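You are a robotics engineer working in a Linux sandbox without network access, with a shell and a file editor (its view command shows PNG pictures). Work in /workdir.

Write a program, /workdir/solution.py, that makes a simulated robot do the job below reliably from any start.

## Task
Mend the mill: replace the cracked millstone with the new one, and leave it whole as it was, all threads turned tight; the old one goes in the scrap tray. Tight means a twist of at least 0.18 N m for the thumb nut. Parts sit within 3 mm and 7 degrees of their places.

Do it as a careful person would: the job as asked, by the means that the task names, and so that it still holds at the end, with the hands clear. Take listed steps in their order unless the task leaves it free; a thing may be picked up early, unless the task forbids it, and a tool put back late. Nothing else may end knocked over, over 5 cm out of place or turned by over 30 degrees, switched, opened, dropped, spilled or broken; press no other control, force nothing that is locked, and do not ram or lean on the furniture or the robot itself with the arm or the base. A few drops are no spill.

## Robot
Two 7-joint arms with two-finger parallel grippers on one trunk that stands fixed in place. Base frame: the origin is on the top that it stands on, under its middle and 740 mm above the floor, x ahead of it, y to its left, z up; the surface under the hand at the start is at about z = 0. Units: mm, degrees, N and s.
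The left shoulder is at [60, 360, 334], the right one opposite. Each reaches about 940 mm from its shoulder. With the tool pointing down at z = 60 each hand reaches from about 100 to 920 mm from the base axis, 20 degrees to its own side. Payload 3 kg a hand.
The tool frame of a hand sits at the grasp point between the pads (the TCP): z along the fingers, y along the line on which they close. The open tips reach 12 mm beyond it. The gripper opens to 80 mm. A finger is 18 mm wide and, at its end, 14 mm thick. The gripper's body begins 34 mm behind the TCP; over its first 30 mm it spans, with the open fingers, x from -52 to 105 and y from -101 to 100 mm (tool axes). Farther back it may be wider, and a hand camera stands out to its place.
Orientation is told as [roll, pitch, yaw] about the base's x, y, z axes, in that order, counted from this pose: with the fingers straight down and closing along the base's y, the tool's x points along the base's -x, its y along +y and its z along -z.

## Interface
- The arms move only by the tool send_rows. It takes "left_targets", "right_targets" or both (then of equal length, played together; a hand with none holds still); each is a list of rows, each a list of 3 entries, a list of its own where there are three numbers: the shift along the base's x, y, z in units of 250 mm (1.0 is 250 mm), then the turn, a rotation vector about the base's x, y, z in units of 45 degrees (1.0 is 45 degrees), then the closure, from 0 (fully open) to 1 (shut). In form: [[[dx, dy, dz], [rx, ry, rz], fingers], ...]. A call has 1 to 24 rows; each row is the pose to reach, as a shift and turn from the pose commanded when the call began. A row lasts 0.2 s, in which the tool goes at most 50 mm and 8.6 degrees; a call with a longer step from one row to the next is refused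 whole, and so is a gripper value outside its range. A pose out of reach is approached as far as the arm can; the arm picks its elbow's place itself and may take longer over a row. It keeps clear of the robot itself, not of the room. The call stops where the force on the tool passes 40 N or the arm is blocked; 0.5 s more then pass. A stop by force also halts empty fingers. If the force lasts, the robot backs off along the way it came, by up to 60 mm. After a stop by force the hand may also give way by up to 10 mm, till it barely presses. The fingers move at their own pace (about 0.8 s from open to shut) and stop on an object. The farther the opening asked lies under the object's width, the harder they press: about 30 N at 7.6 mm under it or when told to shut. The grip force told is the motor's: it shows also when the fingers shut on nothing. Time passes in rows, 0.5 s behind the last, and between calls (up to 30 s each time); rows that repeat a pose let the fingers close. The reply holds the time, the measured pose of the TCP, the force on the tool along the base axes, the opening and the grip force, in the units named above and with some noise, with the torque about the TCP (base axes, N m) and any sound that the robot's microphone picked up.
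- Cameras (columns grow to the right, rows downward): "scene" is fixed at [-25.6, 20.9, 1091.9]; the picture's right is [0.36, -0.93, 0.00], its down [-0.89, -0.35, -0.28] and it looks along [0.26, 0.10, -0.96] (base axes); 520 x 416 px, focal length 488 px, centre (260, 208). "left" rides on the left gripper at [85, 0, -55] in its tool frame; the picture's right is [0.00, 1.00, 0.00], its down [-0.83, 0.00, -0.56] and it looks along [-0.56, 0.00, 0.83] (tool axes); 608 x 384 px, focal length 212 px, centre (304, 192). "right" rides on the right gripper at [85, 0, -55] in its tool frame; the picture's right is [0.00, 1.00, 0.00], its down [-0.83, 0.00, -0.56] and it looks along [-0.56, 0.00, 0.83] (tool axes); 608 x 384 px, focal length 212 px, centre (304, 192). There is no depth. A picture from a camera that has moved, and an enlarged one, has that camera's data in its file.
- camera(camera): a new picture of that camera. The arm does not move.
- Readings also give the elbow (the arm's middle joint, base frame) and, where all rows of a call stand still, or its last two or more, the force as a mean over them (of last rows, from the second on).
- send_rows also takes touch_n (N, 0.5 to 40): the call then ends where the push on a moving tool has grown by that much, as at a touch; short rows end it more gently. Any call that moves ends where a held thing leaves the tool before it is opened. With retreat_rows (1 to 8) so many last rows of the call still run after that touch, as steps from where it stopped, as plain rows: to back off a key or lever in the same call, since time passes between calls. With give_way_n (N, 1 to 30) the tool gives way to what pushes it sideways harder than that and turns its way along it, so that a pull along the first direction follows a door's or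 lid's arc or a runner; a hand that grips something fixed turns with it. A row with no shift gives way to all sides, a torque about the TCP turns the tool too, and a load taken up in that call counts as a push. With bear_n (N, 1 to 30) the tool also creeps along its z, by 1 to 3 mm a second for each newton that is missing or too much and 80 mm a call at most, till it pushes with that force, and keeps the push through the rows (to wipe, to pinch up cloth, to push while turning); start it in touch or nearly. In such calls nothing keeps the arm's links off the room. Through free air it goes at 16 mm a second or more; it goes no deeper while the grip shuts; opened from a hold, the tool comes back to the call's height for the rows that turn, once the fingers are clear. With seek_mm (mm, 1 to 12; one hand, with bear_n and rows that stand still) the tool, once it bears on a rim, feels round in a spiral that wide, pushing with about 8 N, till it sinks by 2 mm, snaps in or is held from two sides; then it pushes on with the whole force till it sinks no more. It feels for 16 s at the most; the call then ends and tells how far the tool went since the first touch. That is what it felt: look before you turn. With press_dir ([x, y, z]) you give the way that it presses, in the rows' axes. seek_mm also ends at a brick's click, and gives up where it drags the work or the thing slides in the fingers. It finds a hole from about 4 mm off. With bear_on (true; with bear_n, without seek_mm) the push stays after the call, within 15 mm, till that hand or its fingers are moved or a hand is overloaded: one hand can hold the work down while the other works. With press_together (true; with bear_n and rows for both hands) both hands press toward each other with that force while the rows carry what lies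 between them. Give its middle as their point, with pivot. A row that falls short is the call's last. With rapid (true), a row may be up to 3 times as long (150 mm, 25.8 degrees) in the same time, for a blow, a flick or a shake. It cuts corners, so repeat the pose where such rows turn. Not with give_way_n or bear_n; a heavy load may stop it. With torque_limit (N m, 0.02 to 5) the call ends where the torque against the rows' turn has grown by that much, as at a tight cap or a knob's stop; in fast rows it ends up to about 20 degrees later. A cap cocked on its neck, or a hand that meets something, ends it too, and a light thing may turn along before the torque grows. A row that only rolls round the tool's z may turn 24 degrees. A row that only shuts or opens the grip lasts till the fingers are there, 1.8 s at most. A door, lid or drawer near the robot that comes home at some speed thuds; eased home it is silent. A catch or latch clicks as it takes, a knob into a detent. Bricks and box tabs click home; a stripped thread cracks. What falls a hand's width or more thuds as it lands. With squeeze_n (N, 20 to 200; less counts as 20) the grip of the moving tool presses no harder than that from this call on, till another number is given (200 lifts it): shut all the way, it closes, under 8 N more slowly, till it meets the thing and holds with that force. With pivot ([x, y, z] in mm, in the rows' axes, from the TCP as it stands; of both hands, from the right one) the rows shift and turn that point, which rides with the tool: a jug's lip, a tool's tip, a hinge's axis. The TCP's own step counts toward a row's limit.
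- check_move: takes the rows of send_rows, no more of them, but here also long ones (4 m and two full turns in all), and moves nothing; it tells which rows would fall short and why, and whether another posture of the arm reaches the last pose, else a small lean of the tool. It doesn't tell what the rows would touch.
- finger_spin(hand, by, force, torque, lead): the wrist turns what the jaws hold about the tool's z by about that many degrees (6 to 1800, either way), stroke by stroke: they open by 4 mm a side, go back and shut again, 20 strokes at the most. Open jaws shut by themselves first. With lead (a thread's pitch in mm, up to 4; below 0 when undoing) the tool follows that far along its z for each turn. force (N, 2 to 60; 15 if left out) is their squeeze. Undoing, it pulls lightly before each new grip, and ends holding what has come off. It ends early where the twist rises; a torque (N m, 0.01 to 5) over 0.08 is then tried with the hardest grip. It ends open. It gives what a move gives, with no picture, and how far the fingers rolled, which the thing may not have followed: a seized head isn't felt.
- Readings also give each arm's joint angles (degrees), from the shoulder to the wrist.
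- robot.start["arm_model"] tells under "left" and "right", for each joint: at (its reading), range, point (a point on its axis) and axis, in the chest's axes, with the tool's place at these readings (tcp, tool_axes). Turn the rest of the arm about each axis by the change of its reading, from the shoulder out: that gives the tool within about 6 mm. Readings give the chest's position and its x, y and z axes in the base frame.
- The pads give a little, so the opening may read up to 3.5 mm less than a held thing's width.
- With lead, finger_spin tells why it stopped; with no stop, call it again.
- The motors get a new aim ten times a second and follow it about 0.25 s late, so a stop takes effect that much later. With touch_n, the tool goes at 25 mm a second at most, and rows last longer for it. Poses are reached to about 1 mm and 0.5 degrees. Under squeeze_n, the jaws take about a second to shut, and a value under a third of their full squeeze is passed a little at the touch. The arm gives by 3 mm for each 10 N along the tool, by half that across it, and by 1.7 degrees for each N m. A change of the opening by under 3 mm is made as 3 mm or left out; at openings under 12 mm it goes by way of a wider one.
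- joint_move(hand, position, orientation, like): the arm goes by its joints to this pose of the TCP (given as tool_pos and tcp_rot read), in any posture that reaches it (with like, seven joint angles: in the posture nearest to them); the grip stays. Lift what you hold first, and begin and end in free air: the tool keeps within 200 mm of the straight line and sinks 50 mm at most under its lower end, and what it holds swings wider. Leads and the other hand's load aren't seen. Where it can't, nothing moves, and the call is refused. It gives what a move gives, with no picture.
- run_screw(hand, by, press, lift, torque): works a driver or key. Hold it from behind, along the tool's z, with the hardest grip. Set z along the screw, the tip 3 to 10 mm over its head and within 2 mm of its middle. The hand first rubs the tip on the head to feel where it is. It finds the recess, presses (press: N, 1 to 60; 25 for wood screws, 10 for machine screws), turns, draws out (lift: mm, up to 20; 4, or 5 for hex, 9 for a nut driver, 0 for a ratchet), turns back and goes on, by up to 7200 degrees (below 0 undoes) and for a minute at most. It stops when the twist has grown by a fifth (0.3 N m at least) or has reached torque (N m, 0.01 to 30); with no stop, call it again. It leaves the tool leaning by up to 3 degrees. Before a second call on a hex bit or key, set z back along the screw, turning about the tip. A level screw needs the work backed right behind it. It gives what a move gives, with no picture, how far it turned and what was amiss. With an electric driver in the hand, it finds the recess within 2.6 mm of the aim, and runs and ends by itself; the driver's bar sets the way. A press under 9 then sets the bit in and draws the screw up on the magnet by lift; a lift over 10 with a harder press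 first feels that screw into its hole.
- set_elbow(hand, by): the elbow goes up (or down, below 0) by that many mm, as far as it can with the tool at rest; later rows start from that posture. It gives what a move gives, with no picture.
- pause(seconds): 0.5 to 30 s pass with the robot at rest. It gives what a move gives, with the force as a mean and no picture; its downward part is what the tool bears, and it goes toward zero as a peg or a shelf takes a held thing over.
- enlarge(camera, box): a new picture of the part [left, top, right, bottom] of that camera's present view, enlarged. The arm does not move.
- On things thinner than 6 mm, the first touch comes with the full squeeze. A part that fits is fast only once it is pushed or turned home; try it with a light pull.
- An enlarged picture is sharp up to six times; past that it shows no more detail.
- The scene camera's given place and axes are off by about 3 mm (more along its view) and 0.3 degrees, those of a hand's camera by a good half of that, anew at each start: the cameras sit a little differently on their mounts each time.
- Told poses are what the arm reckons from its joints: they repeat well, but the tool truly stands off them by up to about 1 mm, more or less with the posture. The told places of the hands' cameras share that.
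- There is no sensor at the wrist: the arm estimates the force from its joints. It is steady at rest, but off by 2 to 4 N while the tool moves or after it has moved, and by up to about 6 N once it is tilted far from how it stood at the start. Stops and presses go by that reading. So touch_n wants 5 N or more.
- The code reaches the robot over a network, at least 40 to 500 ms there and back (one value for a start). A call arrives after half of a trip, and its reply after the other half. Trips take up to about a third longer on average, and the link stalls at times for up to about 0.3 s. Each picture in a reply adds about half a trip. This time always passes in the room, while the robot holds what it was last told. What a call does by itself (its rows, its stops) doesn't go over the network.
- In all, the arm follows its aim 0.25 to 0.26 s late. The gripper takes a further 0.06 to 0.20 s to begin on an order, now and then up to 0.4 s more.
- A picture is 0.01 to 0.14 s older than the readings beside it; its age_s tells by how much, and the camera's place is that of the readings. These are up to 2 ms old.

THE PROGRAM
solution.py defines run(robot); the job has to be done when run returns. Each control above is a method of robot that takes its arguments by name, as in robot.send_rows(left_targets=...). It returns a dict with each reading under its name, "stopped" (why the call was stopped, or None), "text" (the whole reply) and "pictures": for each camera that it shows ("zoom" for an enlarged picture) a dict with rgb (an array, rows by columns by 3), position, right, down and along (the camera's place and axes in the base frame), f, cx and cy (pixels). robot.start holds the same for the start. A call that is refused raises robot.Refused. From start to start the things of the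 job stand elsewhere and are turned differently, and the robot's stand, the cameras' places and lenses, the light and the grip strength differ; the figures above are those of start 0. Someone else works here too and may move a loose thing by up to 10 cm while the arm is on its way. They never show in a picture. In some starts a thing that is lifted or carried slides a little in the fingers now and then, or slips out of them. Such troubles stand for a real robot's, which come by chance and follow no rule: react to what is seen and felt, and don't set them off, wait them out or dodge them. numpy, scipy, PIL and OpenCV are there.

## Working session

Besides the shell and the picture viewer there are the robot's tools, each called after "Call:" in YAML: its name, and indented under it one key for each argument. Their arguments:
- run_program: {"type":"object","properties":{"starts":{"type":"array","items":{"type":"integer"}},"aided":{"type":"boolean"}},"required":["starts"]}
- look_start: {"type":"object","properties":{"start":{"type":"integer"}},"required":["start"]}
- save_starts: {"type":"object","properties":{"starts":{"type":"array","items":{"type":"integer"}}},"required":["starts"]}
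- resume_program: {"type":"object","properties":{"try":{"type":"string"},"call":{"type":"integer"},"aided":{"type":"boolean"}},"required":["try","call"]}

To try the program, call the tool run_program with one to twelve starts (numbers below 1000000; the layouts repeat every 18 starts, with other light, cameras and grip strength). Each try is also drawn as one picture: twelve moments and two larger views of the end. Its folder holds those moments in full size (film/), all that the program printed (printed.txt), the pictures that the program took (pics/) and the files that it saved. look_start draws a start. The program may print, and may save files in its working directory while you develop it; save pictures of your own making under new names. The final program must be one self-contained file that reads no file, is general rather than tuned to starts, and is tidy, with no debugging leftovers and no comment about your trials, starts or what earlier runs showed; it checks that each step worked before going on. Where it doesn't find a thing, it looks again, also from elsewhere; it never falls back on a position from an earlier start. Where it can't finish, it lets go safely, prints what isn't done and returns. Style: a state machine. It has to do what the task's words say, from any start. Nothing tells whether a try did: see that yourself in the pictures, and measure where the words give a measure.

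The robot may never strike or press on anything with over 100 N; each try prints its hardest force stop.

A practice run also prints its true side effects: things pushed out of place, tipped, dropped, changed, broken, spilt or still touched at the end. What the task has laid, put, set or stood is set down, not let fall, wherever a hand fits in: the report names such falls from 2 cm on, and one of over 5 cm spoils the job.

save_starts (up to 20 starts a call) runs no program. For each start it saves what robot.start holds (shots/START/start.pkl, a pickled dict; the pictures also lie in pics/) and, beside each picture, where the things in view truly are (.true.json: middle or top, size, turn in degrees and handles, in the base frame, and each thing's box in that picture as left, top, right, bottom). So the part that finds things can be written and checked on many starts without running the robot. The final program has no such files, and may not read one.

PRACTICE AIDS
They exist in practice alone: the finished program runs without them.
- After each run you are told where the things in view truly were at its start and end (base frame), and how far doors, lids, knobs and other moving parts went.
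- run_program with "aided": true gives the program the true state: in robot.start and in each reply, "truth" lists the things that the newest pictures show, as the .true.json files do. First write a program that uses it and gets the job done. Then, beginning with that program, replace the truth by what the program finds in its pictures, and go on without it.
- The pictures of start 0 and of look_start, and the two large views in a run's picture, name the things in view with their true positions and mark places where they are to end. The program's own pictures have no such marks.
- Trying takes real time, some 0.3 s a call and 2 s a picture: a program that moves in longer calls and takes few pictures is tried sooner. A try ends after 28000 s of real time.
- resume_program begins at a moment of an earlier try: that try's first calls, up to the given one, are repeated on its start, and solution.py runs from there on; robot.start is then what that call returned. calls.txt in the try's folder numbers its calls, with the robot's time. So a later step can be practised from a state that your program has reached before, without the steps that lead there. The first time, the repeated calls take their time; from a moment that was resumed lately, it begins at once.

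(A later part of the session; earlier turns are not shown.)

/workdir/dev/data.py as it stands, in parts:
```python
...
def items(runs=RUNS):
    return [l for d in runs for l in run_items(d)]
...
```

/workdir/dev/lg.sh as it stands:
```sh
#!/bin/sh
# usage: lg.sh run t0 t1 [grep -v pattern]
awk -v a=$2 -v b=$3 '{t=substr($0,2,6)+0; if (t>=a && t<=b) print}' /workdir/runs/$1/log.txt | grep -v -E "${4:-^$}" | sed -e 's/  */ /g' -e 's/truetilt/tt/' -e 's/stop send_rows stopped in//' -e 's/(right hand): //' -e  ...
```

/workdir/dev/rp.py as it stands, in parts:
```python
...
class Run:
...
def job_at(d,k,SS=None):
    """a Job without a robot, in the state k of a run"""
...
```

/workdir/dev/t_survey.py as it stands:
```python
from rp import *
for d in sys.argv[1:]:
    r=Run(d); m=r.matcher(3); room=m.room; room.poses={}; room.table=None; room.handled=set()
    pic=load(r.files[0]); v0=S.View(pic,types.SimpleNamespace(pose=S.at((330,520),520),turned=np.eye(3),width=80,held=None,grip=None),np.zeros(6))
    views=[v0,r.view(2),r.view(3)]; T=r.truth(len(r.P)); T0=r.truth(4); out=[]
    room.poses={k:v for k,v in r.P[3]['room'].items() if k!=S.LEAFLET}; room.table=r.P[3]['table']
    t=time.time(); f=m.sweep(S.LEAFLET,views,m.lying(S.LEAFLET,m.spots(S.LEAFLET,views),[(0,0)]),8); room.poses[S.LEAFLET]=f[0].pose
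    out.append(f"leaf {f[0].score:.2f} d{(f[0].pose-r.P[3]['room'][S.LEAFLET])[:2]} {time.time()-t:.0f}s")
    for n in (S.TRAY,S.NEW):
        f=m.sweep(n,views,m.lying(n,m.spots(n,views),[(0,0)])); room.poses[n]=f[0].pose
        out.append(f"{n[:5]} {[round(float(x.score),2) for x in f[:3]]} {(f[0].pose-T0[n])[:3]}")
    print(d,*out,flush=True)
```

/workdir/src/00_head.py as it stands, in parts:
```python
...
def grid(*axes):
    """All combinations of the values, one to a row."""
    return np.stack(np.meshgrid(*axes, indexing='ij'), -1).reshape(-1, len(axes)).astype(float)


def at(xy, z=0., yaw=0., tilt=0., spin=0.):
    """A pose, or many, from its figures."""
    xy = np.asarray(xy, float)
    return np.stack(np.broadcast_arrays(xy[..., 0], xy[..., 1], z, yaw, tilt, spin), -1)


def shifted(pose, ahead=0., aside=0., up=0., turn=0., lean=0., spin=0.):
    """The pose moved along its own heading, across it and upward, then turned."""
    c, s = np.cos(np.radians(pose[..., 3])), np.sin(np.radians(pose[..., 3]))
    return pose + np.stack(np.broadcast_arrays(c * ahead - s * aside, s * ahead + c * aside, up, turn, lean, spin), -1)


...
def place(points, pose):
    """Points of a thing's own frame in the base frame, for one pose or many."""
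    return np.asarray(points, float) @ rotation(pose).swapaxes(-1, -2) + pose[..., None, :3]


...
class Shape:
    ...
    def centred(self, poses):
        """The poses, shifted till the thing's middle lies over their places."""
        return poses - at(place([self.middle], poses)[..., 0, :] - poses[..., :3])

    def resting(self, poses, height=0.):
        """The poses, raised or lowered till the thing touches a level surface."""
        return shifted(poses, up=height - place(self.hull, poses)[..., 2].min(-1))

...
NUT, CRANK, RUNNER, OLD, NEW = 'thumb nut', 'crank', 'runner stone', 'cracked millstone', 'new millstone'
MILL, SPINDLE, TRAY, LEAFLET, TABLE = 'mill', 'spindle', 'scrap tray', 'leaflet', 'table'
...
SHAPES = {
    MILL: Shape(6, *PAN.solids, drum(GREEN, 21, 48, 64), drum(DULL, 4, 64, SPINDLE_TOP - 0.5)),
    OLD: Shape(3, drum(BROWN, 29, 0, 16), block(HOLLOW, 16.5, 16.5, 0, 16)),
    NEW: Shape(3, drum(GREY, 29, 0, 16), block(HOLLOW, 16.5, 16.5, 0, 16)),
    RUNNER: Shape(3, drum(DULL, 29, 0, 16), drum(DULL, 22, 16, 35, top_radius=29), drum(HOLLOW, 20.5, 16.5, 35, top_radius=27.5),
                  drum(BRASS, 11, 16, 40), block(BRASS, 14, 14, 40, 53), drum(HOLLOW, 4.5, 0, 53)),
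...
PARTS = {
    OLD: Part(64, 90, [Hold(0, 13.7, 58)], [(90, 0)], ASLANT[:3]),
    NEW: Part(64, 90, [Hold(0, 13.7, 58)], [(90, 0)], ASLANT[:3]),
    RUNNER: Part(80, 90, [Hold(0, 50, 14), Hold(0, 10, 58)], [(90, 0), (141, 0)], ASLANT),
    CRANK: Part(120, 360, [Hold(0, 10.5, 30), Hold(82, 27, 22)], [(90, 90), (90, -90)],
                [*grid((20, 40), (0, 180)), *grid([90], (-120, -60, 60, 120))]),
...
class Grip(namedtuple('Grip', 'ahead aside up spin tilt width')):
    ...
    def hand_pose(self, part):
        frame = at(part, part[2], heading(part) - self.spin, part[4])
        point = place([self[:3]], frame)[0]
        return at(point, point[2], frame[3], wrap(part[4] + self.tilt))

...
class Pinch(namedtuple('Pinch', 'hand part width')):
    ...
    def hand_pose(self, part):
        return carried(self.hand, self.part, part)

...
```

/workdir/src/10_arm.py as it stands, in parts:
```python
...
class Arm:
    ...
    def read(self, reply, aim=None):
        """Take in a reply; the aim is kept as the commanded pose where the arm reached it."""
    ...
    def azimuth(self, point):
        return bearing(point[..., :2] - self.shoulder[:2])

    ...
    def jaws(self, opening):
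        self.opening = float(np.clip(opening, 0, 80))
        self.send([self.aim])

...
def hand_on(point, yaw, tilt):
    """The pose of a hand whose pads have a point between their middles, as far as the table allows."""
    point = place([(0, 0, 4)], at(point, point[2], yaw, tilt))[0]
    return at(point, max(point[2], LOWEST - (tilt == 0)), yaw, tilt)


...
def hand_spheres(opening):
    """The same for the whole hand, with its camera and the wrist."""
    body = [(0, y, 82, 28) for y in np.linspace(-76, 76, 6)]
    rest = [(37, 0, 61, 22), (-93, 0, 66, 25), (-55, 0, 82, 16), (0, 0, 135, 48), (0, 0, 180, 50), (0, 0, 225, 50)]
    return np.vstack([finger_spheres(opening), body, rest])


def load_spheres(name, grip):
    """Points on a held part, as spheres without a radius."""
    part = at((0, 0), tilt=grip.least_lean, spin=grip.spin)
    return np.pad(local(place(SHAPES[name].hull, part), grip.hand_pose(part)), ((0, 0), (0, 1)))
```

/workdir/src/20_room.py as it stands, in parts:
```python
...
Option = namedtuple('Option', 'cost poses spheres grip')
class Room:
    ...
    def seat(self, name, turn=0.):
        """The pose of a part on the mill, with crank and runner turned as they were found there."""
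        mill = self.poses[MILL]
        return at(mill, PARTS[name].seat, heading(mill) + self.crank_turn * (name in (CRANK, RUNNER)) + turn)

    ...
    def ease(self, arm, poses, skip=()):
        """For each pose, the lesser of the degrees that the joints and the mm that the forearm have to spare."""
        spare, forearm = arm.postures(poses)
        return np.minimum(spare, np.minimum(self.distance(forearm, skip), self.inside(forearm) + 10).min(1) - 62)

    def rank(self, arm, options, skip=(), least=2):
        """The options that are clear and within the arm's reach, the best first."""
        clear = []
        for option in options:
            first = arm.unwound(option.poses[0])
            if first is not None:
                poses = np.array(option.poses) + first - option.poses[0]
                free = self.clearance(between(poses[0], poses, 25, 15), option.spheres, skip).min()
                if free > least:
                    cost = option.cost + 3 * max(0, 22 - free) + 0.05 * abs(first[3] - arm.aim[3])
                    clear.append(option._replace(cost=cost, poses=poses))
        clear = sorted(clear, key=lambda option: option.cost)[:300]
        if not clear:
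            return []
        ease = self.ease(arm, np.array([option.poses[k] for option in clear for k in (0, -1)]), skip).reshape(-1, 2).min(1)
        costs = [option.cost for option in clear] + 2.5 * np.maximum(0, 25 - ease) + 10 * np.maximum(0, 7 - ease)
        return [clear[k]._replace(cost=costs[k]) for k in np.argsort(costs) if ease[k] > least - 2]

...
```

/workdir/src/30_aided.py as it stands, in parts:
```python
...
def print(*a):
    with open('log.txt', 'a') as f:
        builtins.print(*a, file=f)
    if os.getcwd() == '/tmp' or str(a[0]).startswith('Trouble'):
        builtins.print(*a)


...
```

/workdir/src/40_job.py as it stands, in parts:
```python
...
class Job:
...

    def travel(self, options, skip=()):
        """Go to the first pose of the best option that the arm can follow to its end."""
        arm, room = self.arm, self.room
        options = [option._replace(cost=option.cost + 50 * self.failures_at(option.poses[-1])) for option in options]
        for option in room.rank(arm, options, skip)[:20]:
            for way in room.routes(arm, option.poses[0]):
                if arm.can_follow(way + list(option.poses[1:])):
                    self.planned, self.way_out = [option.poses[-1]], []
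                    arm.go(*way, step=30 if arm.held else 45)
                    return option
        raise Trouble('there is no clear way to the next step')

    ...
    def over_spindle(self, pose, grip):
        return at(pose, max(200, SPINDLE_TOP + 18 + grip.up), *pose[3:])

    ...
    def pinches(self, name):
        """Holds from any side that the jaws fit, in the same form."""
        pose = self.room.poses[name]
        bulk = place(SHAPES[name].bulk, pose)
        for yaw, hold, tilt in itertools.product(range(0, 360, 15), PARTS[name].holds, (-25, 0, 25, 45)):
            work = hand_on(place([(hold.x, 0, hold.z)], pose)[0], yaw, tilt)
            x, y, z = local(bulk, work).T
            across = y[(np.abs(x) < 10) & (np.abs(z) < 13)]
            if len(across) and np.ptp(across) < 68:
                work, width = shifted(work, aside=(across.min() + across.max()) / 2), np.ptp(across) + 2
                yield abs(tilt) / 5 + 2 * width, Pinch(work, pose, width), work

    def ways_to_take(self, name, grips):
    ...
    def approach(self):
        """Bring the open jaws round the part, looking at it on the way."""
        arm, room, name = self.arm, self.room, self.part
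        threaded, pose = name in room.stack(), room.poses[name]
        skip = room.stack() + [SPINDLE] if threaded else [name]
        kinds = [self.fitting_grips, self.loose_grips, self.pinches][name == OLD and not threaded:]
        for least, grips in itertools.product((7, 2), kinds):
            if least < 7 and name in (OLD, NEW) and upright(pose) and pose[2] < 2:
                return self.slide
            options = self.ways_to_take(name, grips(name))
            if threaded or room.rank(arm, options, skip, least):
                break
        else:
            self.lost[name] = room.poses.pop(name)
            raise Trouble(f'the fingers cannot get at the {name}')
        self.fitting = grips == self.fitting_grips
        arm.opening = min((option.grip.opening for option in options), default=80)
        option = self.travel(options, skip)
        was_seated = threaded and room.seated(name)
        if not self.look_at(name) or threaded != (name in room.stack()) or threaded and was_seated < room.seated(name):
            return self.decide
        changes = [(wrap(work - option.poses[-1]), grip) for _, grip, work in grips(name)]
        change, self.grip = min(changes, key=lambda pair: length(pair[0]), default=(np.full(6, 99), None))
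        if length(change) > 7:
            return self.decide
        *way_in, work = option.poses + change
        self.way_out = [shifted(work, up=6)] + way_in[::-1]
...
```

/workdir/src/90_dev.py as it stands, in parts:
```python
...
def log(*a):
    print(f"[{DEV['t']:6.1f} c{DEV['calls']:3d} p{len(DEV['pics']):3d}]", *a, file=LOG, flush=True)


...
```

```bash
cd /workdir && ./build.sh 00_head.py 10_arm.py 20_room.py 25_sight.py 40_job.py 90_dev.py && cd dev && python t_survey.py 021_start52 021_start44 && cat > /tmp/a.py <<'E'
import sys; sys.path.insert(0,'/workdir/dev')
from rp import *
S,job=job_at('021_start38',len(Run('021_start38').states)-1)
room=job.room; print(room.table, {k:v for k,v in room.poses.items()})
mill=room.poses[S.MILL]
import itertools
for name,pose in [(S.RUNNER,S.SHAPES[S.RUNNER].resting(S.at((690,-100),0,y,90))) for y in (0,45,90)]+[(S.NUT,S.SHAPES[S.NUT].resting(S.SHAPES[S.NUT].centred(S.at(S.shifted(S.at(mill,yaw=a),50),0,a+y,90)),48.6)) for a in (0,180,270) for y in (0,45,90)]:
    room.poses.pop(S.RUNNER,None)
    if name==S.NUT: room.poses.update({n:room.seat(n) for n in (S.NEW,S.RUNNER,S.CRANK)})
    room.poses[name]=pose; out=[]
    for g in (job.loose_grips,job.pinches):
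        t=time.time(); o=job.ways_to_take(name,g(name)); k=[room.rank(job.arm,o,[name],l) for l in (7,2)]
        out.append((len(o),[len(x) for x in k],k[1] and k[1][0].poses[-1],round(time.time()-t,1)))
    print(name,pose,out)
E
python /tmp/a.py
```

```text
021_start52 leaf 0.61 d[-0.  -0.1] 3s scrap [0.59, 0.36, 0.35] [ 4.8  1.6 -0. ] new m [0.4, 0.18, 0.15] [3.  0.9 0. ]
021_start44 leaf 0.63 d[0. 0.] 3s scrap [0.67, 0.63, 0.31] [ 1.8  1.  -0. ] new m [0.3, 0.18, 0.17] [0.9 0.3 0. ]
[304.4 153.1   0.   89.9  -0.   -0. ] {'mill': array([309.6, 150.1,   0. , -90.8,  -0. ,  -0. ]), 'leaflet': array([576.4, 389. ,   0. , 280.9,   0. ,   0. ]), 'thumb nut': array([143.7, 115.1,  -0. , 263.1,   0. ,  -0. ]), 'crank': array([393.9,   2.6,  -0. , -85.8,  -0. ,   0. ]), 'scrap tray': array([157. , -95.6,  -0. ,  76.1,  -0. ,  -0. ]), 'cracked millstone': array([ 154.2,  -95.5,    2.4, -163.9,   -0. ,    0. ]), 'new millstone': array([309.6, 150.1,  64. , -90.8,   0. ,   0. ]), 'runner stone': array([ 143.1, -122.8,   73.9,  319.9,  156.5,   33.5])}
runner stone [ 690.  -100.    28.4    0.    90.     0. ] [(6, [0, 0], [], 0.0), (58, [0, 0], [], 0.4)]
runner stone [ 690.  -100.    28.4   45.    90.     0. ] [(6, [0, 0], [], 0.0), (76, [0, 0], [], 0.4)]
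runner stone [ 690.  -100.    28.4   90.    90.     0. ] [(22, [0, 0], [], 0.0), (261, [8, 16], array([681.7, -74.4,  32. , -15. , -25. ,   0. ]), 0.5)]
thumb nut [348.6 150.1  62.3   0.   90.    0. ] [(18, [0, 0], [], 0.1), (160, [0, 0], [], 0.7)]
thumb nut [351.9 142.4  62.3  45.   90.    0. ] [(6, [0, 0], [], 0.1), (64, [0, 0], [], 0.5)]
thumb nut [359.6 139.1  62.3  90.   90.    0. ] [(24, [0, 0], [], 0.1), (160, [0, 0], [], 0.7)]
thumb nut [270.6 150.1  62.3 180.   90.    0. ] [(18, [0, 0], [], 0.1), (160, [0, 0], [], 0.7)]
thumb nut [267.4 157.9  62.3 225.   90.    0. ] [(6, [0, 0], [], 0.1), (64, [0, 0], [], 0.5)]
thumb nut [259.6 161.1  62.3 270.   90.    0. ] [(24, [0, 0], [], 0.1), (160, [0, 0], [], 0.7)]
thumb nut [309.6 111.1  62.3 270.   90.    0. ] [(6, [0, 0], [], 0.1), (60, [0, 0], [], 0.5)]
thumb nut [301.9 107.9  62.3 315.   90.    0. ] [(6, [0, 0], [], 0.1), (60, [0, 0], [], 0.5)]
thumb nut [298.6 100.1  62.3 360.   90.    0. ] [(12, [0, 0], [], 0.1), (56, [0, 0], [], 0.5)]
```

```bash
cd /workdir && for r in runs/021_*; do grep -B3 "slipped out" $r/log.txt | grep -E "stop|TROUBLE" | sed -e 's/  */ /g' | cut -c1-200 | tr '\n' ' ' | sed -e 's/fingers /fingers\n/g' -e 's/stop send_rows stopped in//g' -e 's/; the commanded pose[a-z ]*//g'; grep -h calibrate $r/log.txt | head -1 | cut -c30-50; done
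```

```text
[ 149.1 c 81 p 14]  row 10 (right hand): the held thing left the tool[526.8 -36.5 79.6] 0.0 [ 149.1 c 81 p 14] TROUBLE the crank slipped out of the fingers
[ 191.6 c109 p 20]  row 11 (right hand): the held thing left the tool[357. -0.4 199.5] 24.1 [ 191.6 c109 p 20] TROUBLE the cracked millstone slipped out of the fingers
te [359.9  -0.6   0. 
[ 166.1 c 86 p 19]  row 5 (right hand): the held thing left the tool[255.1 27.8 181.3] 0.0 [ 166.1 c 86 p 19] TROUBLE the crank slipped out of the fingers
te [ 255.3   28.4    
[ 241.6 c150 p 30]  row 7 (right hand): the held thing left the tool[464.8 80.2 110.8] 0.0 [ 241.6 c150 p 30] TROUBLE the runner stone slipped out of the fingers
[ 259.9 c164 p 34]  row 6 (right hand): the held thing left the tool[464.4 75.8 106.2] 0.0 [ 259.9 c164 p 34] TROUBLE the runner stone slipped out of the fingers
[ 289.9 c182 p 39]  row 18 (right hand): the held thing left the tool[316.2 147.6 240. ] 0.0 [ 289.9 c182 p 39] TROUBLE the runner stone slipped out of the fingers
te [309.6 150.1   0. 
[ 198.0 c108 p 27]  row 13 (right hand): the held thing left the tool[584.5 47.1 120.6] 0.0 [ 198.0 c108 p 27] TROUBLE the runner stone slipped out of the fingers
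[ 279.1 c158 p 41]  row 6 (right hand): the held thing left the tool[586.2 45.6 100.7] 0.0 [ 279.1 c158 p 41] TROUBLE the runner stone slipped out of the fingers
te [359.4  -0.2  -0. 
te [360.1   0.3   0. 
te [309.6  49.9   0. 
te [261.  200.   -0. 
te [ 219.7   -6.8    
[ 348.0 c193 p 45]  row 7 (right hand): the held thing left the tool[449.5 -51.7 86.2] 0.0 [ 348.0 c193 p 45] TROUBLE the thumb nut slipped out of the fingers
te [310.3  49.9   0. 
te [309.8 149.8   0. 
[ 199.2 c134 p 29]  row 7 (right hand): the held thing left the tool[349.7 45.6 82.9] 0.0 [ 199.2 c134 p 29] TROUBLE the new millstone slipped out of the fingers
te [311.6 149.4   0. 
te [359.7 100.2   0. 
```

```bash
cd /workdir && python - <<'E'
def sub(f,a,b):
    s=open('src/'+f).read(); assert s.count(a)==1,(f,a,s.count(a)); open('src/'+f,'w').write(s.replace(a,b))
J='40_job.py'
sub(J,'''        for yaw, hold, tilt in itertools.product(range(0, 360, 15), PARTS[name].holds, (-25, 0, 25, 45)):
            work = hand_on(place([(hold.x, 0, hold.z)], pose)[0], yaw, tilt)
''','''        for hold, (yaw, tilt, ahead, up) in itertools.product(PARTS[name].holds, grid(range(0, 360, 15), (-25, 0, 20, 40), (0, -6), (0, 5))):
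            work = shifted(hand_on(place([(hold.x, 0, hold.z)], pose)[0], yaw, tilt), ahead * np.sign(tilt), up=up)
''')
sub(J,'yield abs(tilt) / 5 + 2 * width, Pinch','yield abs(tilt) / 5 + 2 * (width - ahead + up), Pinch')
sub(J,"    def travel(self, options, skip=()):","    def travel(self, options, skip=(), least=2):")
sub(J,"room.rank(arm, options, skip)[:20]","room.rank(arm, options, skip, least)[:20]")
sub(J,"itertools.product((7, 2), kinds)","itertools.product((7, 2, -1), kinds)")
sub(J,"        option = self.travel(options, skip)\n","        option = self.travel(options, skip, min(least, 2))\n")
sub('20_room.py','if ease[k] > least - 2]','if ease[k] > max(0, least - 2)]')
E
sed -i 's/S.SHAPES\[S.RUNNER\].resting(S.at((690,-100),0,y,90))/S.SHAPES[S.RUNNER].resting(S.SHAPES[S.RUNNER].centred(S.at((692,-100),0,y,90)))/; s/for l in (7,2)\]/for l in (7,2,-1)]/; s/k\[1\] and k\[1\]\[0\].poses\[-1\]/k[2] and (k[2][0].poses[-1],round(k[2][0].grip.width))/; s/; print(room.table.*$//' /tmp/a.py; python /tmp/a.py
```

```text
runner stone [ 665.5 -100.    28.4    0.    90.     0. ] [(17, [3, 4, 4], (array([ 673.8, -100. ,   32. ,    0. ,  -25. ,    0. ]), 58), 0.1), (1076, [16, 40, 40], (array([ 673.8, -100.1,   32. ,    0. ,  -25. ,    0. ]), 59), 2.5)]
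runner stone [ 673.3 -118.7   28.4   45.    90.     0. ] [(17, [0, 0, 0], [], 0.1), (1076, [14, 16, 28], (array([ 680.9, -103. ,   32. ,  -15. ,  -25. ,    0. ]), 55), 2.6)]
runner stone [ 692.  -126.5   28.4   90.    90.     0. ] [(22, [0, 0, 0], [], 0.0), (1080, [12, 28, 36], (array([ 683.7, -100.9,   32. ,  -15. ,  -25. ,    0. ]), 61), 2.4)]
thumb nut [348.6 150.1  62.3   0.   90.    0. ] [(18, [0, 0, 0], [], 0.1), (640, [0, 2, 4], (array([358.2, 150.2,  70.4,   0. ,  40. ,   0. ]), 30), 3.6)]
thumb nut [351.9 142.4  62.3  45.   90.    0. ] [(6, [0, 0, 0], [], 0.1), (256, [0, 0, 1], (array([357.6, 151. ,  70.4,   0. ,  40. ,   0. ]), 35), 2.2)]
thumb nut [359.6 139.1  62.3  90.   90.    0. ] [(24, [0, 0, 0], [], 0.1), (640, [0, 3, 9], (array([361.3, 150.1,  65.9, 180. , -25. ,   0. ]), 24), 3.5)]
thumb nut [270.6 150.1  62.3 180.   90.    0. ] [(18, [0, 0, 0], [], 0.1), (640, [0, 1, 2], (array([261.1, 150.1,  70.4, 180. ,  40. ,   0. ]), 30), 3.2)]
thumb nut [267.4 157.9  62.3 225.   90.    0. ] [(6, [0, 0, 0], [], 0.1), (256, [0, 0, 1], (array([261.7, 149.2,  70.4, 180. ,  40. ,   0. ]), 35), 2.0)]
thumb nut [259.6 161.1  62.3 270.   90.    0. ] [(24, [0, 0, 0], [], 0.1), (640, [0, 2, 5], (array([263.1, 150.1,  65.4, 180. ,  40. ,   0. ]), 24), 3.2)]
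thumb nut [309.6 111.1  62.3 270.   90.    0. ] [(6, [0, 0, 0], [], 0.1), (240, [0, 0, 0], [], 2.0)]
thumb nut [301.9 107.9  62.3 315.   90.    0. ] [(6, [0, 0, 0], [], 0.1), (240, [0, 0, 0], [], 2.0)]
thumb nut [298.6 100.1  62.3 360.   90.    0. ] [(12, [0, 0, 0], [], 0.1), (224, [0, 0, 0], [], 2.0)]
```

```bash
cd /workdir && cat > src/95_drop.py <<'E'


def hook(job):
    rng = np.random.default_rng(int(job.robot.start['pictures']['scene']['rgb'].sum()) + SEED)
    plan = {name: rng.choice(['tumble', 'pan'], p=[0.65, 0.35]) for name in rng.permutation([NUT, CRANK, RUNNER, OLD, NEW])[:DROPS]}
    log('PLAN', plan)
    print({str(k): str(v) for k, v in plan.items()})
    plain = job.lift

    def lift():
        state = plain()
        arm, room, name = job.arm, job.room, job.part
        kind = plan.pop(name, None)
        if kind:
            spheres = np.vstack([hand_spheres(80), load_spheres(name, arm.grip)])
            mill = room.poses[MILL]
            options = []
            for k in range(80):
                yaw = arm.azimuth(mill) + rng.uniform(-60, 120)
                if kind == 'pan':
                    pose = job.over_spindle(arm.grip.hand_pose(at(shifted(at(mill, yaw=rng.uniform(0, 360)), rng.uniform(20, 70)), 0, yaw, 0, arm.grip.spin)), arm.grip)
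                else:
                    pose = at(shifted(at(mill, yaw=rng.uniform(0, 360)), rng.uniform(170, 230)), 110, yaw, -20 if arm.grip.tilt > 30 else rng.uniform(40, 65))
                options.append(Option(0, [pose], spheres, arm.grip))
            job.travel(options)
            log('DROP', name, kind, arm.pose)
            arm.jaws(arm.width + 20)
            arm.jaws(0)
        return state
    job.lift = lift


SEED, DROPS = 0, 3
E
./build.sh 00_head.py 10_arm.py 20_room.py 25_sight.py 40_job.py 90_dev.py
```

```text
(no output)
```

Call:
run_program:
  starts: [27,38,41,44,47,48,51,54,55,56,57,58]
  aided: true

```text
start 27: the program ran to its end; ended at 501 s after 289 calls; force stops 0; side effects: none; picture: runs/024_start27/film.png
truly, at the start (base frame, mm): new millstone middle [279.0, 247.0, 8.0], turned 121.0 degrees; runner stone middle [360.0, 0.0, 107.0], turned -90.0 degrees; mill crank middle [360.0, -39.0, 142.0], turned -90.0 degrees; thumb nut middle [360.0, 0.0, 145.0], turned -90.0 degrees; cracked millstone middle [360.0, 0.0, 72.0], turned -90.0 degrees; scrap tray top [358.0, -335.0, 4.0], turned -118.0 degrees; leaflet middle [547.0, 363.0, 133.0], turned -108.0 degrees
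truly, at the end (base frame, mm): new millstone middle [360.0, 0.0, 72.0], turned 90.0 degrees; runner stone middle [360.0, 0.0, 106.0], turned -90.0 degrees; mill crank middle [360.0, -38.0, 142.0], turned -91.0 degrees; thumb nut middle [360.0, 0.0, 145.0], turned -115.0 degrees; cracked millstone middle [358.0, -336.0, 12.0], turned 102.0 degrees; scrap tray top [358.0, -335.0, 4.0], turned -118.0 degrees; scrap tray middle [358.0, -335.0, 15.0], turned -118.0 degrees
done True t=500 pics 60 []

start 38: the program ran to its end; ended at 508 s after 300 calls; force stops 0; side effects: none; picture: runs/024_start38/film.png
truly, at the start (base frame, mm): new millstone middle [349.0, 362.0, 8.0], turned -109.0 degrees; runner stone middle [310.0, 150.0, 107.0], turned -90.0 degrees; mill crank middle [310.0, 111.0, 142.0], turned -90.0 degrees; thumb nut middle [310.0, 150.0, 145.0], turned -90.0 degrees; cracked millstone middle [310.0, 150.0, 72.0], turned -90.0 degrees; scrap tray top [156.0, -96.0, 4.0], turned -104.0 degrees; leaflet middle [576.0, 378.0, 133.0], turned -79.0 degrees
truly, at the end (base frame, mm): new millstone middle [310.0, 150.0, 72.0], turned -91.0 degrees; runner stone middle [310.0, 150.0, 106.0], turned -90.0 degrees; mill crank middle [310.0, 111.0, 142.0], turned -90.0 degrees; thumb nut middle [310.0, 150.0, 145.0], turned -129.0 degrees; cracked millstone middle [154.0, -97.0, 12.0], turned -152.0 degrees; scrap tray top [156.0, -96.0, 4.0], turned -104.0 degrees; scrap tray middle [156.0, -96.0, 15.0], turned -104.0 degrees; poppy seed mill middle [298.0, 150.0, 75.0], turned -90.0 degrees
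done True t=507 pics 75 ['163:set_aside:the runner stone slipped out of the fingers', '209:lift:the cracked millstone slipped out of the fingers', '308:fit:the runner stone slipped out of the fingers']

start 41: the program ran to its end; ended at 444 s after 231 calls; force stops 0; side effects: none; picture: runs/024_start41/film.png
truly, at the start (base frame, mm): new millstone middle [291.0, 219.0, 8.0], turned -80.0 degrees; runner stone middle [360.0, 0.0, 107.0], turned -90.0 degrees; mill crank middle [360.0, -39.0, 142.0], turned -90.0 degrees; thumb nut middle [360.0, 0.0, 145.0], turned -90.0 degrees; cracked millstone middle [360.0, 0.0, 72.0], turned -90.0 degrees; scrap tray top [375.0, -234.0, 4.0], turned -72.0 degrees; leaflet middle [570.0, 282.0, 133.0], turned -93.0 degrees; poppy seed mill middle [348.0, 0.0, 75.0], turned -90.0 degrees; scrap tray middle [375.0, -234.0, 15.0], turned -72.0 degrees
truly, at the end (base frame, mm): new millstone middle [360.0, 0.0, 72.0], turned -90.0 degrees; runner stone middle [360.0, 0.0, 106.0], turned -90.0 degrees; mill crank middle [360.0, -39.0, 142.0], turned -91.0 degrees; thumb nut middle [360.0, 0.0, 145.0], turned -77.0 degrees; cracked millstone middle [373.0, -240.0, 12.0], turned -122.0 degrees; scrap tray top [375.0, -234.0, 4.0], turned -72.0 degrees; scrap tray middle [375.0, -234.0, 15.0], turned -72.0 degrees; poppy seed mill middle [348.0, 0.0, 75.0], turned -90.0 degrees
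done True t=443 pics 44 []

start 44: the program ran to its end; ended at 252 s after 255 calls; force stops 0; side effects: none; picture: runs/024_start44/film.png
truly, at the start (base frame, mm): new millstone middle [158.0, 193.0, 8.0], turned 56.0 degrees; runner stone middle [260.0, 200.0, 107.0], turned -90.0 degrees; mill crank middle [260.0, 161.0, 142.0], turned -90.0 degrees; thumb nut middle [260.0, 200.0, 145.0], turned -90.0 degrees; cracked millstone middle [260.0, 200.0, 72.0], turned -90.0 degrees; scrap tray top [353.0, -88.0, 4.0], turned -77.0 degrees; leaflet middle [471.0, 583.0, 133.0], turned -95.0 degrees; scrap tray middle [353.0, -88.0, 15.0], turned -77.0 degrees; poppy seed mill middle [248.0, 200.0, 75.0], turned -90.0 degrees
truly, at the end (base frame, mm): new millstone middle [158.0, 193.0, 8.0], turned 56.0 degrees; runner stone middle [415.0, 270.0, 27.0], turned -140.0 degrees; mill crank middle [452.0, 135.0, 22.0], turned -50.0 degrees; thumb nut middle [373.0, 73.0, 11.0], turned -103.0 degrees; cracked millstone middle [349.0, -92.0, 12.0], turned -86.0 degrees; scrap tray top [353.0, -88.0, 4.0], turned -77.0 degrees; scrap tray middle [353.0, -88.0, 15.0], turned -77.0 degrees
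Not done: the new millstone is not on the mill; the runner stone is not on the mill; the crank is not on the mill; the thumb nut is not on the mill; the nut is not tight.  Last trouble: there is no clear way to the next step.
done False t=252 pics 23 ['193:approach:there is no clear way to the next step', '198:approach:there is no clear way to the next step', '202:approach:there is no clear way to the next step', '206:approach:there is no clear way to the next step', '209:approach:there is no clear way to the next step', '213:approach:there is no clear way to the next step']

start 47: the program ran to its end; ended at 394 s after 244 calls; force stops 0; side effects: none; picture: runs/024_start47/film.png
truly, at the start (base frame, mm): new millstone middle [184.0, 103.0, 8.0], turned -18.0 degrees; runner stone middle [219.0, -7.0, 107.0], turned -135.0 degrees; mill crank middle [192.0, -35.0, 142.0], turned -135.0 degrees; thumb nut middle [219.0, -7.0, 145.0], turned -135.0 degrees; cracked millstone middle [219.0, -7.0, 72.0], turned -135.0 degrees; scrap tray top [118.0, -210.0, 4.0], turned -108.0 degrees; leaflet middle [605.0, 151.0, 133.0], turned -136.0 degrees; scrap tray middle [118.0, -210.0, 15.0], turned -108.0 degrees; poppy seed mill middle [211.0, 2.0, 75.0], turned -135.0 degrees
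truly, at the end (base frame, mm): new millstone middle [219.0, -7.0, 72.0], turned -46.0 degrees; runner stone middle [219.0, -8.0, 106.0], turned -135.0 degrees; mill crank middle [191.0, -34.0, 142.0], turned -136.0 degrees; thumb nut middle [219.0, -7.0, 145.0], turned -9.0 degrees; cracked millstone middle [124.0, -191.0, 12.0], turned -102.0 degrees; scrap tray top [119.0, -209.0, 4.0], turned -108.0 degrees; scrap tray middle [119.0, -209.0, 15.0], turned -108.0 degrees; poppy seed mill middle [211.0, 1.0, 75.0], turned -135.0 degrees
done True t=394 pics 46 []

start 48: the program ran to its end; ended at 589 s after 295 calls; force stops 1, the hardest at 40 N; side effects: none; picture: runs/024_start48/film.png
truly, at the start (base frame, mm): new millstone middle [206.0, 210.0, 8.0], turned -46.0 degrees; runner stone middle [310.0, 50.0, 107.0], turned -90.0 degrees; mill crank middle [310.0, 11.0, 142.0], turned -90.0 degrees; thumb nut middle [310.0, 50.0, 145.0], turned -90.0 degrees; cracked millstone middle [310.0, 50.0, 72.0], turned -90.0 degrees; scrap tray top [361.0, -248.0, 4.0], turned -99.0 degrees; leaflet middle [560.0, 278.0, 133.0], turned -102.0 degrees; scrap tray middle [361.0, -248.0, 15.0], turned -99.0 degrees
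truly, at the end (base frame, mm): new millstone middle [310.0, 50.0, 72.0], turned -90.0 degrees; runner stone middle [310.0, 50.0, 106.0], turned -179.0 degrees; mill crank middle [311.0, 12.0, 142.0], turned -90.0 degrees; thumb nut middle [310.0, 50.0, 145.0], turned -107.0 degrees; cracked millstone middle [357.0, -251.0, 12.0], turned 169.0 degrees; scrap tray top [361.0, -248.0, 4.0], turned -99.0 degrees; scrap tray middle [361.0, -248.0, 15.0], turned -99.0 degrees
done True t=588 pics 62 ['214:lift:the cracked millstone slipped out of the fingers', '300:lift:the runner stone slipped out of the fingers', '326:fit:the runner stone slipped out of the fingers', '350:fit:the runner stone slipped out of the fingers']

start 51: the program ran to its end; ended at 479 s after 247 calls; force stops 0; side effects: none; picture: runs/024_start51/film.png
truly, at the start (base frame, mm): new millstone middle [218.0, 188.0, 8.0], turned -90.0 degrees; runner stone middle [310.0, 150.0, 107.0], turned -90.0 degrees; mill crank middle [310.0, 111.0, 142.0], turned -90.0 degrees; thumb nut middle [310.0, 150.0, 145.0], turned -90.0 degrees; cracked millstone middle [310.0, 150.0, 72.0], turned -90.0 degrees; scrap tray top [194.0, -96.0, 4.0], turned -127.0 degrees; leaflet middle [440.0, 484.0, 133.0], turned -105.0 degrees; poppy seed mill middle [298.0, 150.0, 75.0], turned -90.0 degrees
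truly, at the end (base frame, mm): new millstone middle [310.0, 150.0, 72.0], turned -1.0 degrees; runner stone middle [310.0, 150.0, 106.0], turned -90.0 degrees; mill crank middle [309.0, 111.0, 142.0], turned -91.0 degrees; thumb nut middle [310.0, 150.0, 145.0], turned -123.0 degrees; cracked millstone middle [196.0, -97.0, 12.0], turned -67.0 degrees; scrap tray top [194.0, -96.0, 4.0], turned -127.0 degrees; scrap tray middle [194.0, -96.0, 15.0], turned -127.0 degrees
done True t=478 pics 50 []

start 54: the program ran to its end; ended at 474 s after 266 calls; force stops 0; side effects: none; picture: runs/024_start54/film.png
truly, at the start (base frame, mm): new millstone middle [283.0, 387.0, 8.0], turned 24.0 degrees; runner stone middle [360.0, 100.0, 107.0], turned -90.0 degrees; mill crank middle [360.0, 61.0, 142.0], turned -90.0 degrees; thumb nut middle [360.0, 100.0, 145.0], turned -90.0 degrees; cracked millstone middle [360.0, 100.0, 72.0], turned -90.0 degrees; scrap tray top [243.0, -90.0, 4.0], turned -70.0 degrees; leaflet middle [599.0, 467.0, 133.0], turned -86.0 degrees; poppy seed mill middle [348.0, 100.0, 75.0], turned -90.0 degrees
truly, at the end (base frame, mm): new millstone middle [360.0, 100.0, 72.0], turned 0.0 degrees; runner stone middle [359.0, 100.0, 106.0], turned -180.0 degrees; mill crank middle [359.0, 61.0, 142.0], turned -91.0 degrees; thumb nut middle [360.0, 100.0, 145.0], turned -107.0 degrees; cracked millstone middle [240.0, -94.0, 12.0], turned -55.0 degrees; scrap tray top [243.0, -90.0, 4.0], turned -70.0 degrees; scrap tray middle [243.0, -90.0, 15.0], turned -70.0 degrees; poppy seed mill middle [348.0, 100.0, 75.0], turned -90.0 degrees
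done True t=473 pics 59 ['258:lift:the runner stone slipped out of the fingers']

start 55: the program ran to its end; ended at 441 s after 250 calls; force stops 0; side effects: none; picture: runs/024_start55/film.png
truly, at the start (base frame, mm): new millstone middle [275.0, 295.0, 8.0], turned -44.0 degrees; runner stone middle [260.0, 150.0, 107.0], turned -90.0 degrees; mill crank middle [260.0, 111.0, 142.0], turned -90.0 degrees; thumb nut middle [260.0, 150.0, 145.0], turned -90.0 degrees; cracked millstone middle [260.0, 150.0, 72.0], turned -90.0 degrees; scrap tray top [259.0, -119.0, 4.0], turned -90.0 degrees; leaflet middle [547.0, 327.0, 133.0], turned -91.0 degrees
truly, at the end (base frame, mm): new millstone middle [260.0, 150.0, 72.0], turned -1.0 degrees; runner stone middle [260.0, 150.0, 106.0], turned -90.0 degrees; mill crank middle [258.0, 112.0, 142.0], turned -92.0 degrees; thumb nut middle [260.0, 150.0, 145.0], turned -117.0 degrees; cracked millstone middle [257.0, -120.0, 12.0], turned -131.0 degrees; scrap tray top [259.0, -119.0, 4.0], turned -90.0 degrees; scrap tray middle [259.0, -119.0, 15.0], turned -90.0 degrees; poppy seed mill middle [248.0, 150.0, 75.0], turned -90.0 degrees
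done True t=440 pics 51 ['193:lift:the new millstone slipped out of the fingers']

start 56: the program ran to its end; ended at 442 s after 253 calls; force stops 0; side effects: none; picture: runs/024_start56/film.png
truly, at the start (base frame, mm): new millstone middle [349.0, 362.0, 8.0], turned -109.0 degrees; runner stone middle [310.0, 150.0, 107.0], turned -90.0 degrees; mill crank middle [310.0, 111.0, 142.0], turned -90.0 degrees; thumb nut middle [310.0, 150.0, 145.0], turned -90.0 degrees; cracked millstone middle [310.0, 150.0, 72.0], turned -90.0 degrees; scrap tray top [156.0, -96.0, 4.0], turned -104.0 degrees; poppy seed mill middle [298.0, 150.0, 75.0], turned -90.0 degrees; leaflet middle [575.0, 378.0, 133.0], turned -79.0 degrees
truly, at the end (base frame, mm): new millstone middle [310.0, 150.0, 72.0], turned -90.0 degrees; runner stone middle [310.0, 150.0, 106.0], turned -90.0 degrees; mill crank middle [309.0, 111.0, 142.0], turned -91.0 degrees; thumb nut middle [310.0, 150.0, 145.0], turned -120.0 degrees; cracked millstone middle [154.0, -97.0, 12.0], turned 164.0 degrees; scrap tray top [156.0, -96.0, 4.0], turned -104.0 degrees; scrap tray middle [156.0, -96.0, 15.0], turned -104.0 degrees
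done True t=441 pics 52 []

start 57: the program ran to its end; ended at 419 s after 252 calls; force stops 0; side effects: none; picture: runs/024_start57/film.png
truly, at the start (base frame, mm): new millstone middle [436.0, 79.0, 8.0], turned -119.0 degrees; runner stone middle [325.0, 99.0, 107.0], turned -135.0 degrees; mill crank middle [298.0, 71.0, 142.0], turned -135.0 degrees; thumb nut middle [325.0, 99.0, 145.0], turned -135.0 degrees; cracked millstone middle [325.0, 99.0, 72.0], turned -135.0 degrees; scrap tray top [251.0, -70.0, 4.0], turned -147.0 degrees; leaflet middle [672.0, 251.0, 133.0], turned -122.0 degrees; poppy seed mill middle [317.0, 108.0, 75.0], turned -135.0 degrees
truly, at the end (base frame, mm): new millstone middle [325.0, 99.0, 72.0], turned -134.0 degrees; runner stone middle [325.0, 98.0, 106.0], turned -135.0 degrees; mill crank middle [298.0, 71.0, 142.0], turned -136.0 degrees; thumb nut middle [325.0, 99.0, 145.0], turned -129.0 degrees; cracked millstone middle [252.0, -73.0, 12.0], turned -102.0 degrees; scrap tray top [251.0, -70.0, 4.0], turned -147.0 degrees; scrap tray middle [251.0, -70.0, 15.0], turned -147.0 degrees; poppy seed mill middle [317.0, 107.0, 75.0], turned -135.0 degrees
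done True t=418 pics 49 []

start 58: the program ran to its end; ended at 459 s after 248 calls; force stops 0; side effects: none; picture: runs/024_start58/film.png
truly, at the start (base frame, mm): new millstone middle [289.0, 137.0, 8.0], turned -145.0 degrees; runner stone middle [360.0, 0.0, 107.0], turned -90.0 degrees; mill crank middle [360.0, -39.0, 142.0], turned -90.0 degrees; thumb nut middle [360.0, 0.0, 145.0], turned -90.0 degrees; scrap tray top [437.0, -177.0, 4.0], turned -108.0 degrees; leaflet middle [492.0, 354.0, 133.0], turned -78.0 degrees; scrap tray middle [437.0, -177.0, 15.0], turned -108.0 degrees
truly, at the end (base frame, mm): new millstone middle [360.0, 0.0, 72.0], turned 179.0 degrees; runner stone middle [360.0, -1.0, 106.0], turned -91.0 degrees; mill crank middle [359.0, -39.0, 142.0], turned -92.0 degrees; thumb nut middle [360.0, 0.0, 145.0], turned -74.0 degrees; cracked millstone middle [432.0, -178.0, 12.0], turned 113.0 degrees; scrap tray top [437.0, -177.0, 4.0], turned -108.0 degrees; scrap tray middle [437.0, -177.0, 15.0], turned -108.0 degrees; poppy seed mill middle [348.0, 0.0, 75.0], turned -91.0 degrees
done True t=458 pics 53 []
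```

```bash
cd /workdir; sh dev/lg.sh 024_start44 0 16 | head -20; sh dev/lg.sh 024_start44 180 203; echo; sh dev/lg.sh 024_start48 295 420 'travel|sweep|in_fing'
```

```text
[ 0.0 c 0 p 0] CLEAR_LEFT_ARM None 
[ 8.2 c 5 p 1] SURVEY None 
[ 11.7 c 9 p 3] sweep mill [0.35, 0.27, 0.12, 0.07, 0.07, 0.05, 0.04, 0.04] [260.9 200.1 0 0] ERR [ 0.9 0.1 0 ] yaw 90.0 tt 0
[ 11.7 c 9 p 3] table 0.50 [253.4 203.3 0 90.1]
[ 11.7 c 9 p 3] sweep leaflet [0.63, 0.63, 0.44, 0.4, 0.33, 0.3, 0.3, 0.24] [472.1 584.2 0 265.1] ERR [1.1 1.2 0 ] yaw 0.1 tt 0
[ 11.7 c 9 p 3] sweep scrap tray [0.67, 0.63, 0.31, 0.3, 0.26] [354.9 -87.1 0 103.3] ERR [ 1.9 0.9 0 ] yaw 0.3 tt 0
[ 11.7 c 10 p 4] check scrap tray 0.57 [354.1 -86.6 0 103.6] ERR [1.1 1.4 0 ] yaw 0.6 tt 0
[ 11.7 c 10 p 4] hunt scrap tray 0.57 [354.1 -86.6 0 103.6] ERR [1.1 1.4 0 ] yaw 0.6 tt 0
[ 11.7 c 10 p 4] sweep new [] [] []
[ 11.7 c 10 p 4] sweep new [0.29, 0.18, 0.14, 0.05, 0.0] [158.8 193.4 0 0 0 -33.4] ERR [0.8 0.4 0 ] yaw 0.6 tt 0
[ 11.7 c 11 p 5] check new 0.45 [158.4 193.1 0 0 0 -33.5] ERR [ 0.4 0.1 0 ] yaw 0.5 tt 0
[ 11.7 c 11 p 5] hunt new 0.45 [158.4 193.1 0 0 0 -33.5] ERR [ 0.4 0.1 0 ] yaw 0.5 tt 0
[ 11.7 c 11 p 5] STUDY_MILL None 
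[ 182.0 c115 p 20] in_fingers cracked 0.67 [ 2.8 0 16.5 -130.9 45 58 ] -> [ 3.3 0.4 18.5 -129.5 45.7 58 ] ERR [ 1.4 0 -2.3] yaw 0.3 tt 0
[ 182.0 c115 p 20] SCRAP cracked fitting
[ 186.4 c117 p 20] travel of 960 cost 35 [350.5 -89.9 34.3 43.6 20.7 0 ]
[ 186.4 c118 p 21] check scrap tray 0.67 [354.7 -87.7 0 103.6] ERR [ 1.7 0.3 0 ] yaw 0.6 tt 0
[ 191.1 c121 p 21]  row 7 touch [351.7 -91.5 31.1] 57.1
[ 193.3 c124 p 22] check cracked 0.68 [350.4 -92.1 2.3 -86 0 0.3] ERR [ 1.4 -0.1 -1.7] yaw 0.3 tt 0
[ 193.3 c125 p 23] check cracked 0.70 [350.4 -92 2.1 -86 0 0.3] ERR [ 1.4 0 -1.9] yaw 0.3 tt 0
[ 193.3 c125 p 23] APPROACH new fitting
[ 193.3 c131 p 23] TROUBLE there is no clear way to the next step
[ 193.3 c131 p 23] RECOVER new 
[ 198.0 c133 p 23] APPROACH new 
[ 198.0 c139 p 23] TROUBLE there is no clear way to the next step
[ 198.0 c139 p 23] RECOVER new 
[ 201.8 c141 p 23] APPROACH new 
[ 201.8 c147 p 23] TROUBLE there is no clear way to the next step
[ 201.8 c147 p 23] RECOVER new 

[ 295.6 c158 p 32] check runner 0.60 [576.7 -70 0 -64 0 3.9] ERR [ 0.7 0 -0.5] yaw 0.9 tt 0
[ 295.6 c158 p 32] LIFT runner fitting
[ 299.8 c160 p 32]  row 6 the held thing left the tool[575.9 -70.3 97.9] 0.0
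[ 299.8 c160 p 32] TROUBLE the runner slipped out of the fingers
[ 299.8 c160 p 32] RECOVER runner fitting
[ 302.4 c162 p 32] SEARCH runner 
[ 305.9 c166 p 34] check runner 0.66 [576.3 -69.8 0 0 0 27 ] ERR [ 0.3 -0.8 -0.5] yaw 1.0 tt 0
[ 305.9 c166 p 34] hunt runner 0.66 [576.3 -69.8 0 0 0 27 ] ERR [ 0.3 -0.8 -0.5] yaw 1.0 tt 0
[ 305.9 c166 p 34] APPROACH runner 
[ 313.1 c169 p 35] check runner 0.64 [576.5 -69.5 0 0 0 23.3] ERR [ 0.5 -0.5 -0.5] yaw -2.7 tt 0
[ 317.5 c172 p 36] check runner 0.61 [576.5 -69.4 0 23.3 0 0.9] ERR [ 0.5 -0.4 -0.5] yaw -1.8 tt 0
[ 317.5 c172 p 36] LIFT runner fitting
[ 322.1 c175 p 37] FIT runner fitting
[ 326.0 c177 p 37]  row 7 the held thing left the tool[543.2 -54.9 239.3] 0.0
[ 326.0 c177 p 37] TROUBLE the runner slipped out of the fingers
[ 326.0 c177 p 37] RECOVER runner fitting
[ 329.1 c179 p 37] SEARCH runner 
[ 332.6 c183 p 39] check runner 0.71 [601.4 -79.9 0 0 0 28.8] ERR [ 0.4 0.1 -0.5] yaw 0.8 tt 0
[ 332.6 c183 p 39] hunt runner 0.71 [601.4 -79.9 0 0 0 28.8] ERR [ 0.4 0.1 -0.5] yaw 0.8 tt 0
[ 332.6 c183 p 39] APPROACH runner 
[ 338.6 c186 p 40] check runner 0.65 [601.2 -80.1 0 0 0 25.3] ERR [ 0.2 -0.1 -0.5] yaw -2.7 tt 0
[ 342.9 c189 p 41] check runner 0.63 [601.3 -79.9 0 25.3 0 3 ] ERR [ 0.3 0.1 -0.5] yaw 0.4 tt 0
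[ 342.9 c189 p 41] LIFT runner fitting
[ 347.4 c192 p 42] FIT runner fitting
[ 350.3 c194 p 42]  row 4 the held thing left the tool[600.5 -80.3 200.3] 0.0
[ 350.3 c194 p 42] TROUBLE the runner slipped out of the fingers
[ 350.3 c194 p 42] RECOVER runner fitting
[ 353.4 c196 p 42] SEARCH runner 
[ 356.9 c200 p 44] check runner 0.65 [601.9 -81.1 0 0 0 24.3] ERR [ 0.9 -0.1 -0.5] yaw 0.3 tt 0
[ 356.9 c200 p 44] hunt runner 0.65 [601.9 -81.1 0 0 0 24.3] ERR [ 0.9 -0.1 -0.5] yaw 0.3 tt 0
[ 356.9 c200 p 44] APPROACH runner 
[ 362.8 c203 p 45] check runner 0.64 [601.7 -80.8 0 0 0 20.8] ERR [ 0.7 0.2 -0.5] yaw -3.2 tt 0
[ 367.1 c206 p 46] check runner 0.61 [601.4 -81.2 0 20.8 0 0.7] ERR [ 0.4 -0.2 -0.5] yaw -2.5 tt 0
[ 367.1 c206 p 46] LIFT runner fitting
[ 371.8 c209 p 47] FIT runner fitting
[ 385.7 c214 p 48]  row 23 touch[310.3 50 134.8] 13.8
[ 389.3 c217 p 49] check runner 0.55 [310.5 49.6 80.7 -89.6 0 -0.2] ERR [ 0.5 -0.4 0.2] yaw 0.3 tt 0
[ 389.3 c217 p 49] APPROACH crank fitting
[ 394.0 c220 p 50] check crank 0.55 [ 505.2 -166.9 0 -92.1] ERR [ 0.8 0.1 0 ] yaw -0.1 tt 0
[ 398.2 c223 p 51] check crank 0.49 [ 505 -167.2 0 -91.5] ERR [ 0.6 -0.1 0 ] yaw 0.5 tt 0
[ 398.2 c223 p 51] LIFT crank fitting
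[ 402.7 c226 p 52] FIT crank fitting
[ 412.5 c231 p 53]  row 10 touch[310.6 48.8 146.7] 29.2
[ 419.6 c233 p 54]  row 2 it sank and bears again, or is held from two sides[310.6 50.1 134.7] 29.2
[ 419.6 c233 p 54] text ["right joints allow a turn about the tool's z of: [140.0, -220.0]", 'the right tool went since the first touch: [0.4, 1.4, 0.0]', 'stopped in row
```

```bash
cd /workdir && sh dev/lg.sh 024_start48 420 600 'travel|sweep|in_fing|text' | cut -c1-150; grep -n "check_move" runs/024_start44/calls.txt | sed -n 22,24p | cut -c1-300; cat > /tmp/a.py <<'E'
import sys; sys.path.insert(0,'/workdir/dev')
from rp import *
r=Run('024_start44'); k=[i for i,s in enumerate(r.states) if s['state']=='approach' and s['job']['part']==S.NEW][0]
S,job=job_at('024_start44',k); room=job.room; name=S.NEW
for g in (job.fitting_grips,job.loose_grips,job.pinches):
    o=job.ways_to_take(name,g(name))
    for l in (7,2):
        kk=room.rank(job.arm,o,[name],l); print(g.__name__,l,len(kk),[(x.poses[-1][3:5].round(),round(x.cost)) for x in kk[:4]], kk and room.ease(job.arm,np.array([x.poses[-1] for x in kk[:4]]),[name]))
E
python /tmp/a.py
```

```text
[ 421.0 c234 p 54]  row 2 touch [310.6 50.2 134.7] 29.2
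[ 424.4 c237 p 55] check crank 0.49 [310.8 49.4 122.1 -89.5 1.9 0 ] ERR [-0.2 0.4 4.1] yaw 0.5 tt 3
[ 424.4 c237 p 55] APPROACH nut fitting
[ 428.5 c240 p 56] check nut 0.56 [448.7 -50.9 0 288.4] ERR [0.7 0.1 0 ] yaw 0.4 tt 0
[ 432.8 c243 p 57] check nut 0.47 [448.8 -50.9 0 288.4] ERR [0.8 0.1 0 ] yaw 0.4 tt 0
[ 432.8 c243 p 57] LIFT nut fitting
[ 437.4 c246 p 58] FIT nut fitting
[ 446.3 c251 p 59]  row 8 the force on the tool passed its limit at 40 N (the readings are from after the [310 50.1 158.6] 28.8
[ 446.3 c251 p 59] SCREW_ON nut fitting
[ 446.3 c253 p 59] strokes [-36.4 243.6]
[ 565.3 c285 p 59] stop finger_spin the twist at the wrist rose to the torque asked for [310.6 50.2 151.1] 45.8
[ 577.8 c286 p 59] stop finger_spin the twist at the wrist rose to the torque asked for [310.7 50.2 150.9] 44.9
[ 580.5 c288 p 59] INSPECT nut fitting
[ 582.9 c291 p 60] check nut 0.56 [310.3 50.1 134.2 -75.3] ERR [0.3 0.1 0.2] yaw -0.3 tt 0
[ 587.6 c294 p 61] check scrap tray 0.68 [ 361.3 -248.1 0 81.7] ERR [ 0.3 -0.1 0 ] yaw 0.7 tt 0
[ 587.6 c295 p 62] check cracked 0.65 [ 357.1 -251.5 1.1 169.5 0 -0.6] ERR [ 0.1 -0.5 -2.9] yaw -0.1 tt 0
[ 587.6 c295 p 62] FINISH nut fitting
[ 587.6 c295 p 62] END done True
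136:136 199.4 s check_move
137:137 199.5 s check_move
138:138 199.6 s check_move
fitting_grips 7 0 [] []
fitting_grips 2 0 [] []
loose_grips 7 1 [(array([220.,  20.]), 86)] [27.9]
loose_grips 2 2 [(array([220.,  20.]), 86), (array([210.,  20.]), 171)] [27.9 26.3]
pinches 7 0 [] []
pinches 2 6 [(array([225.,  20.]), 194), (array([225.,  20.]), 207), (array([210.,  20.]), 258), (array([210.,  20.]), 275)] [26.8 28.4 29.2 29.7]
```

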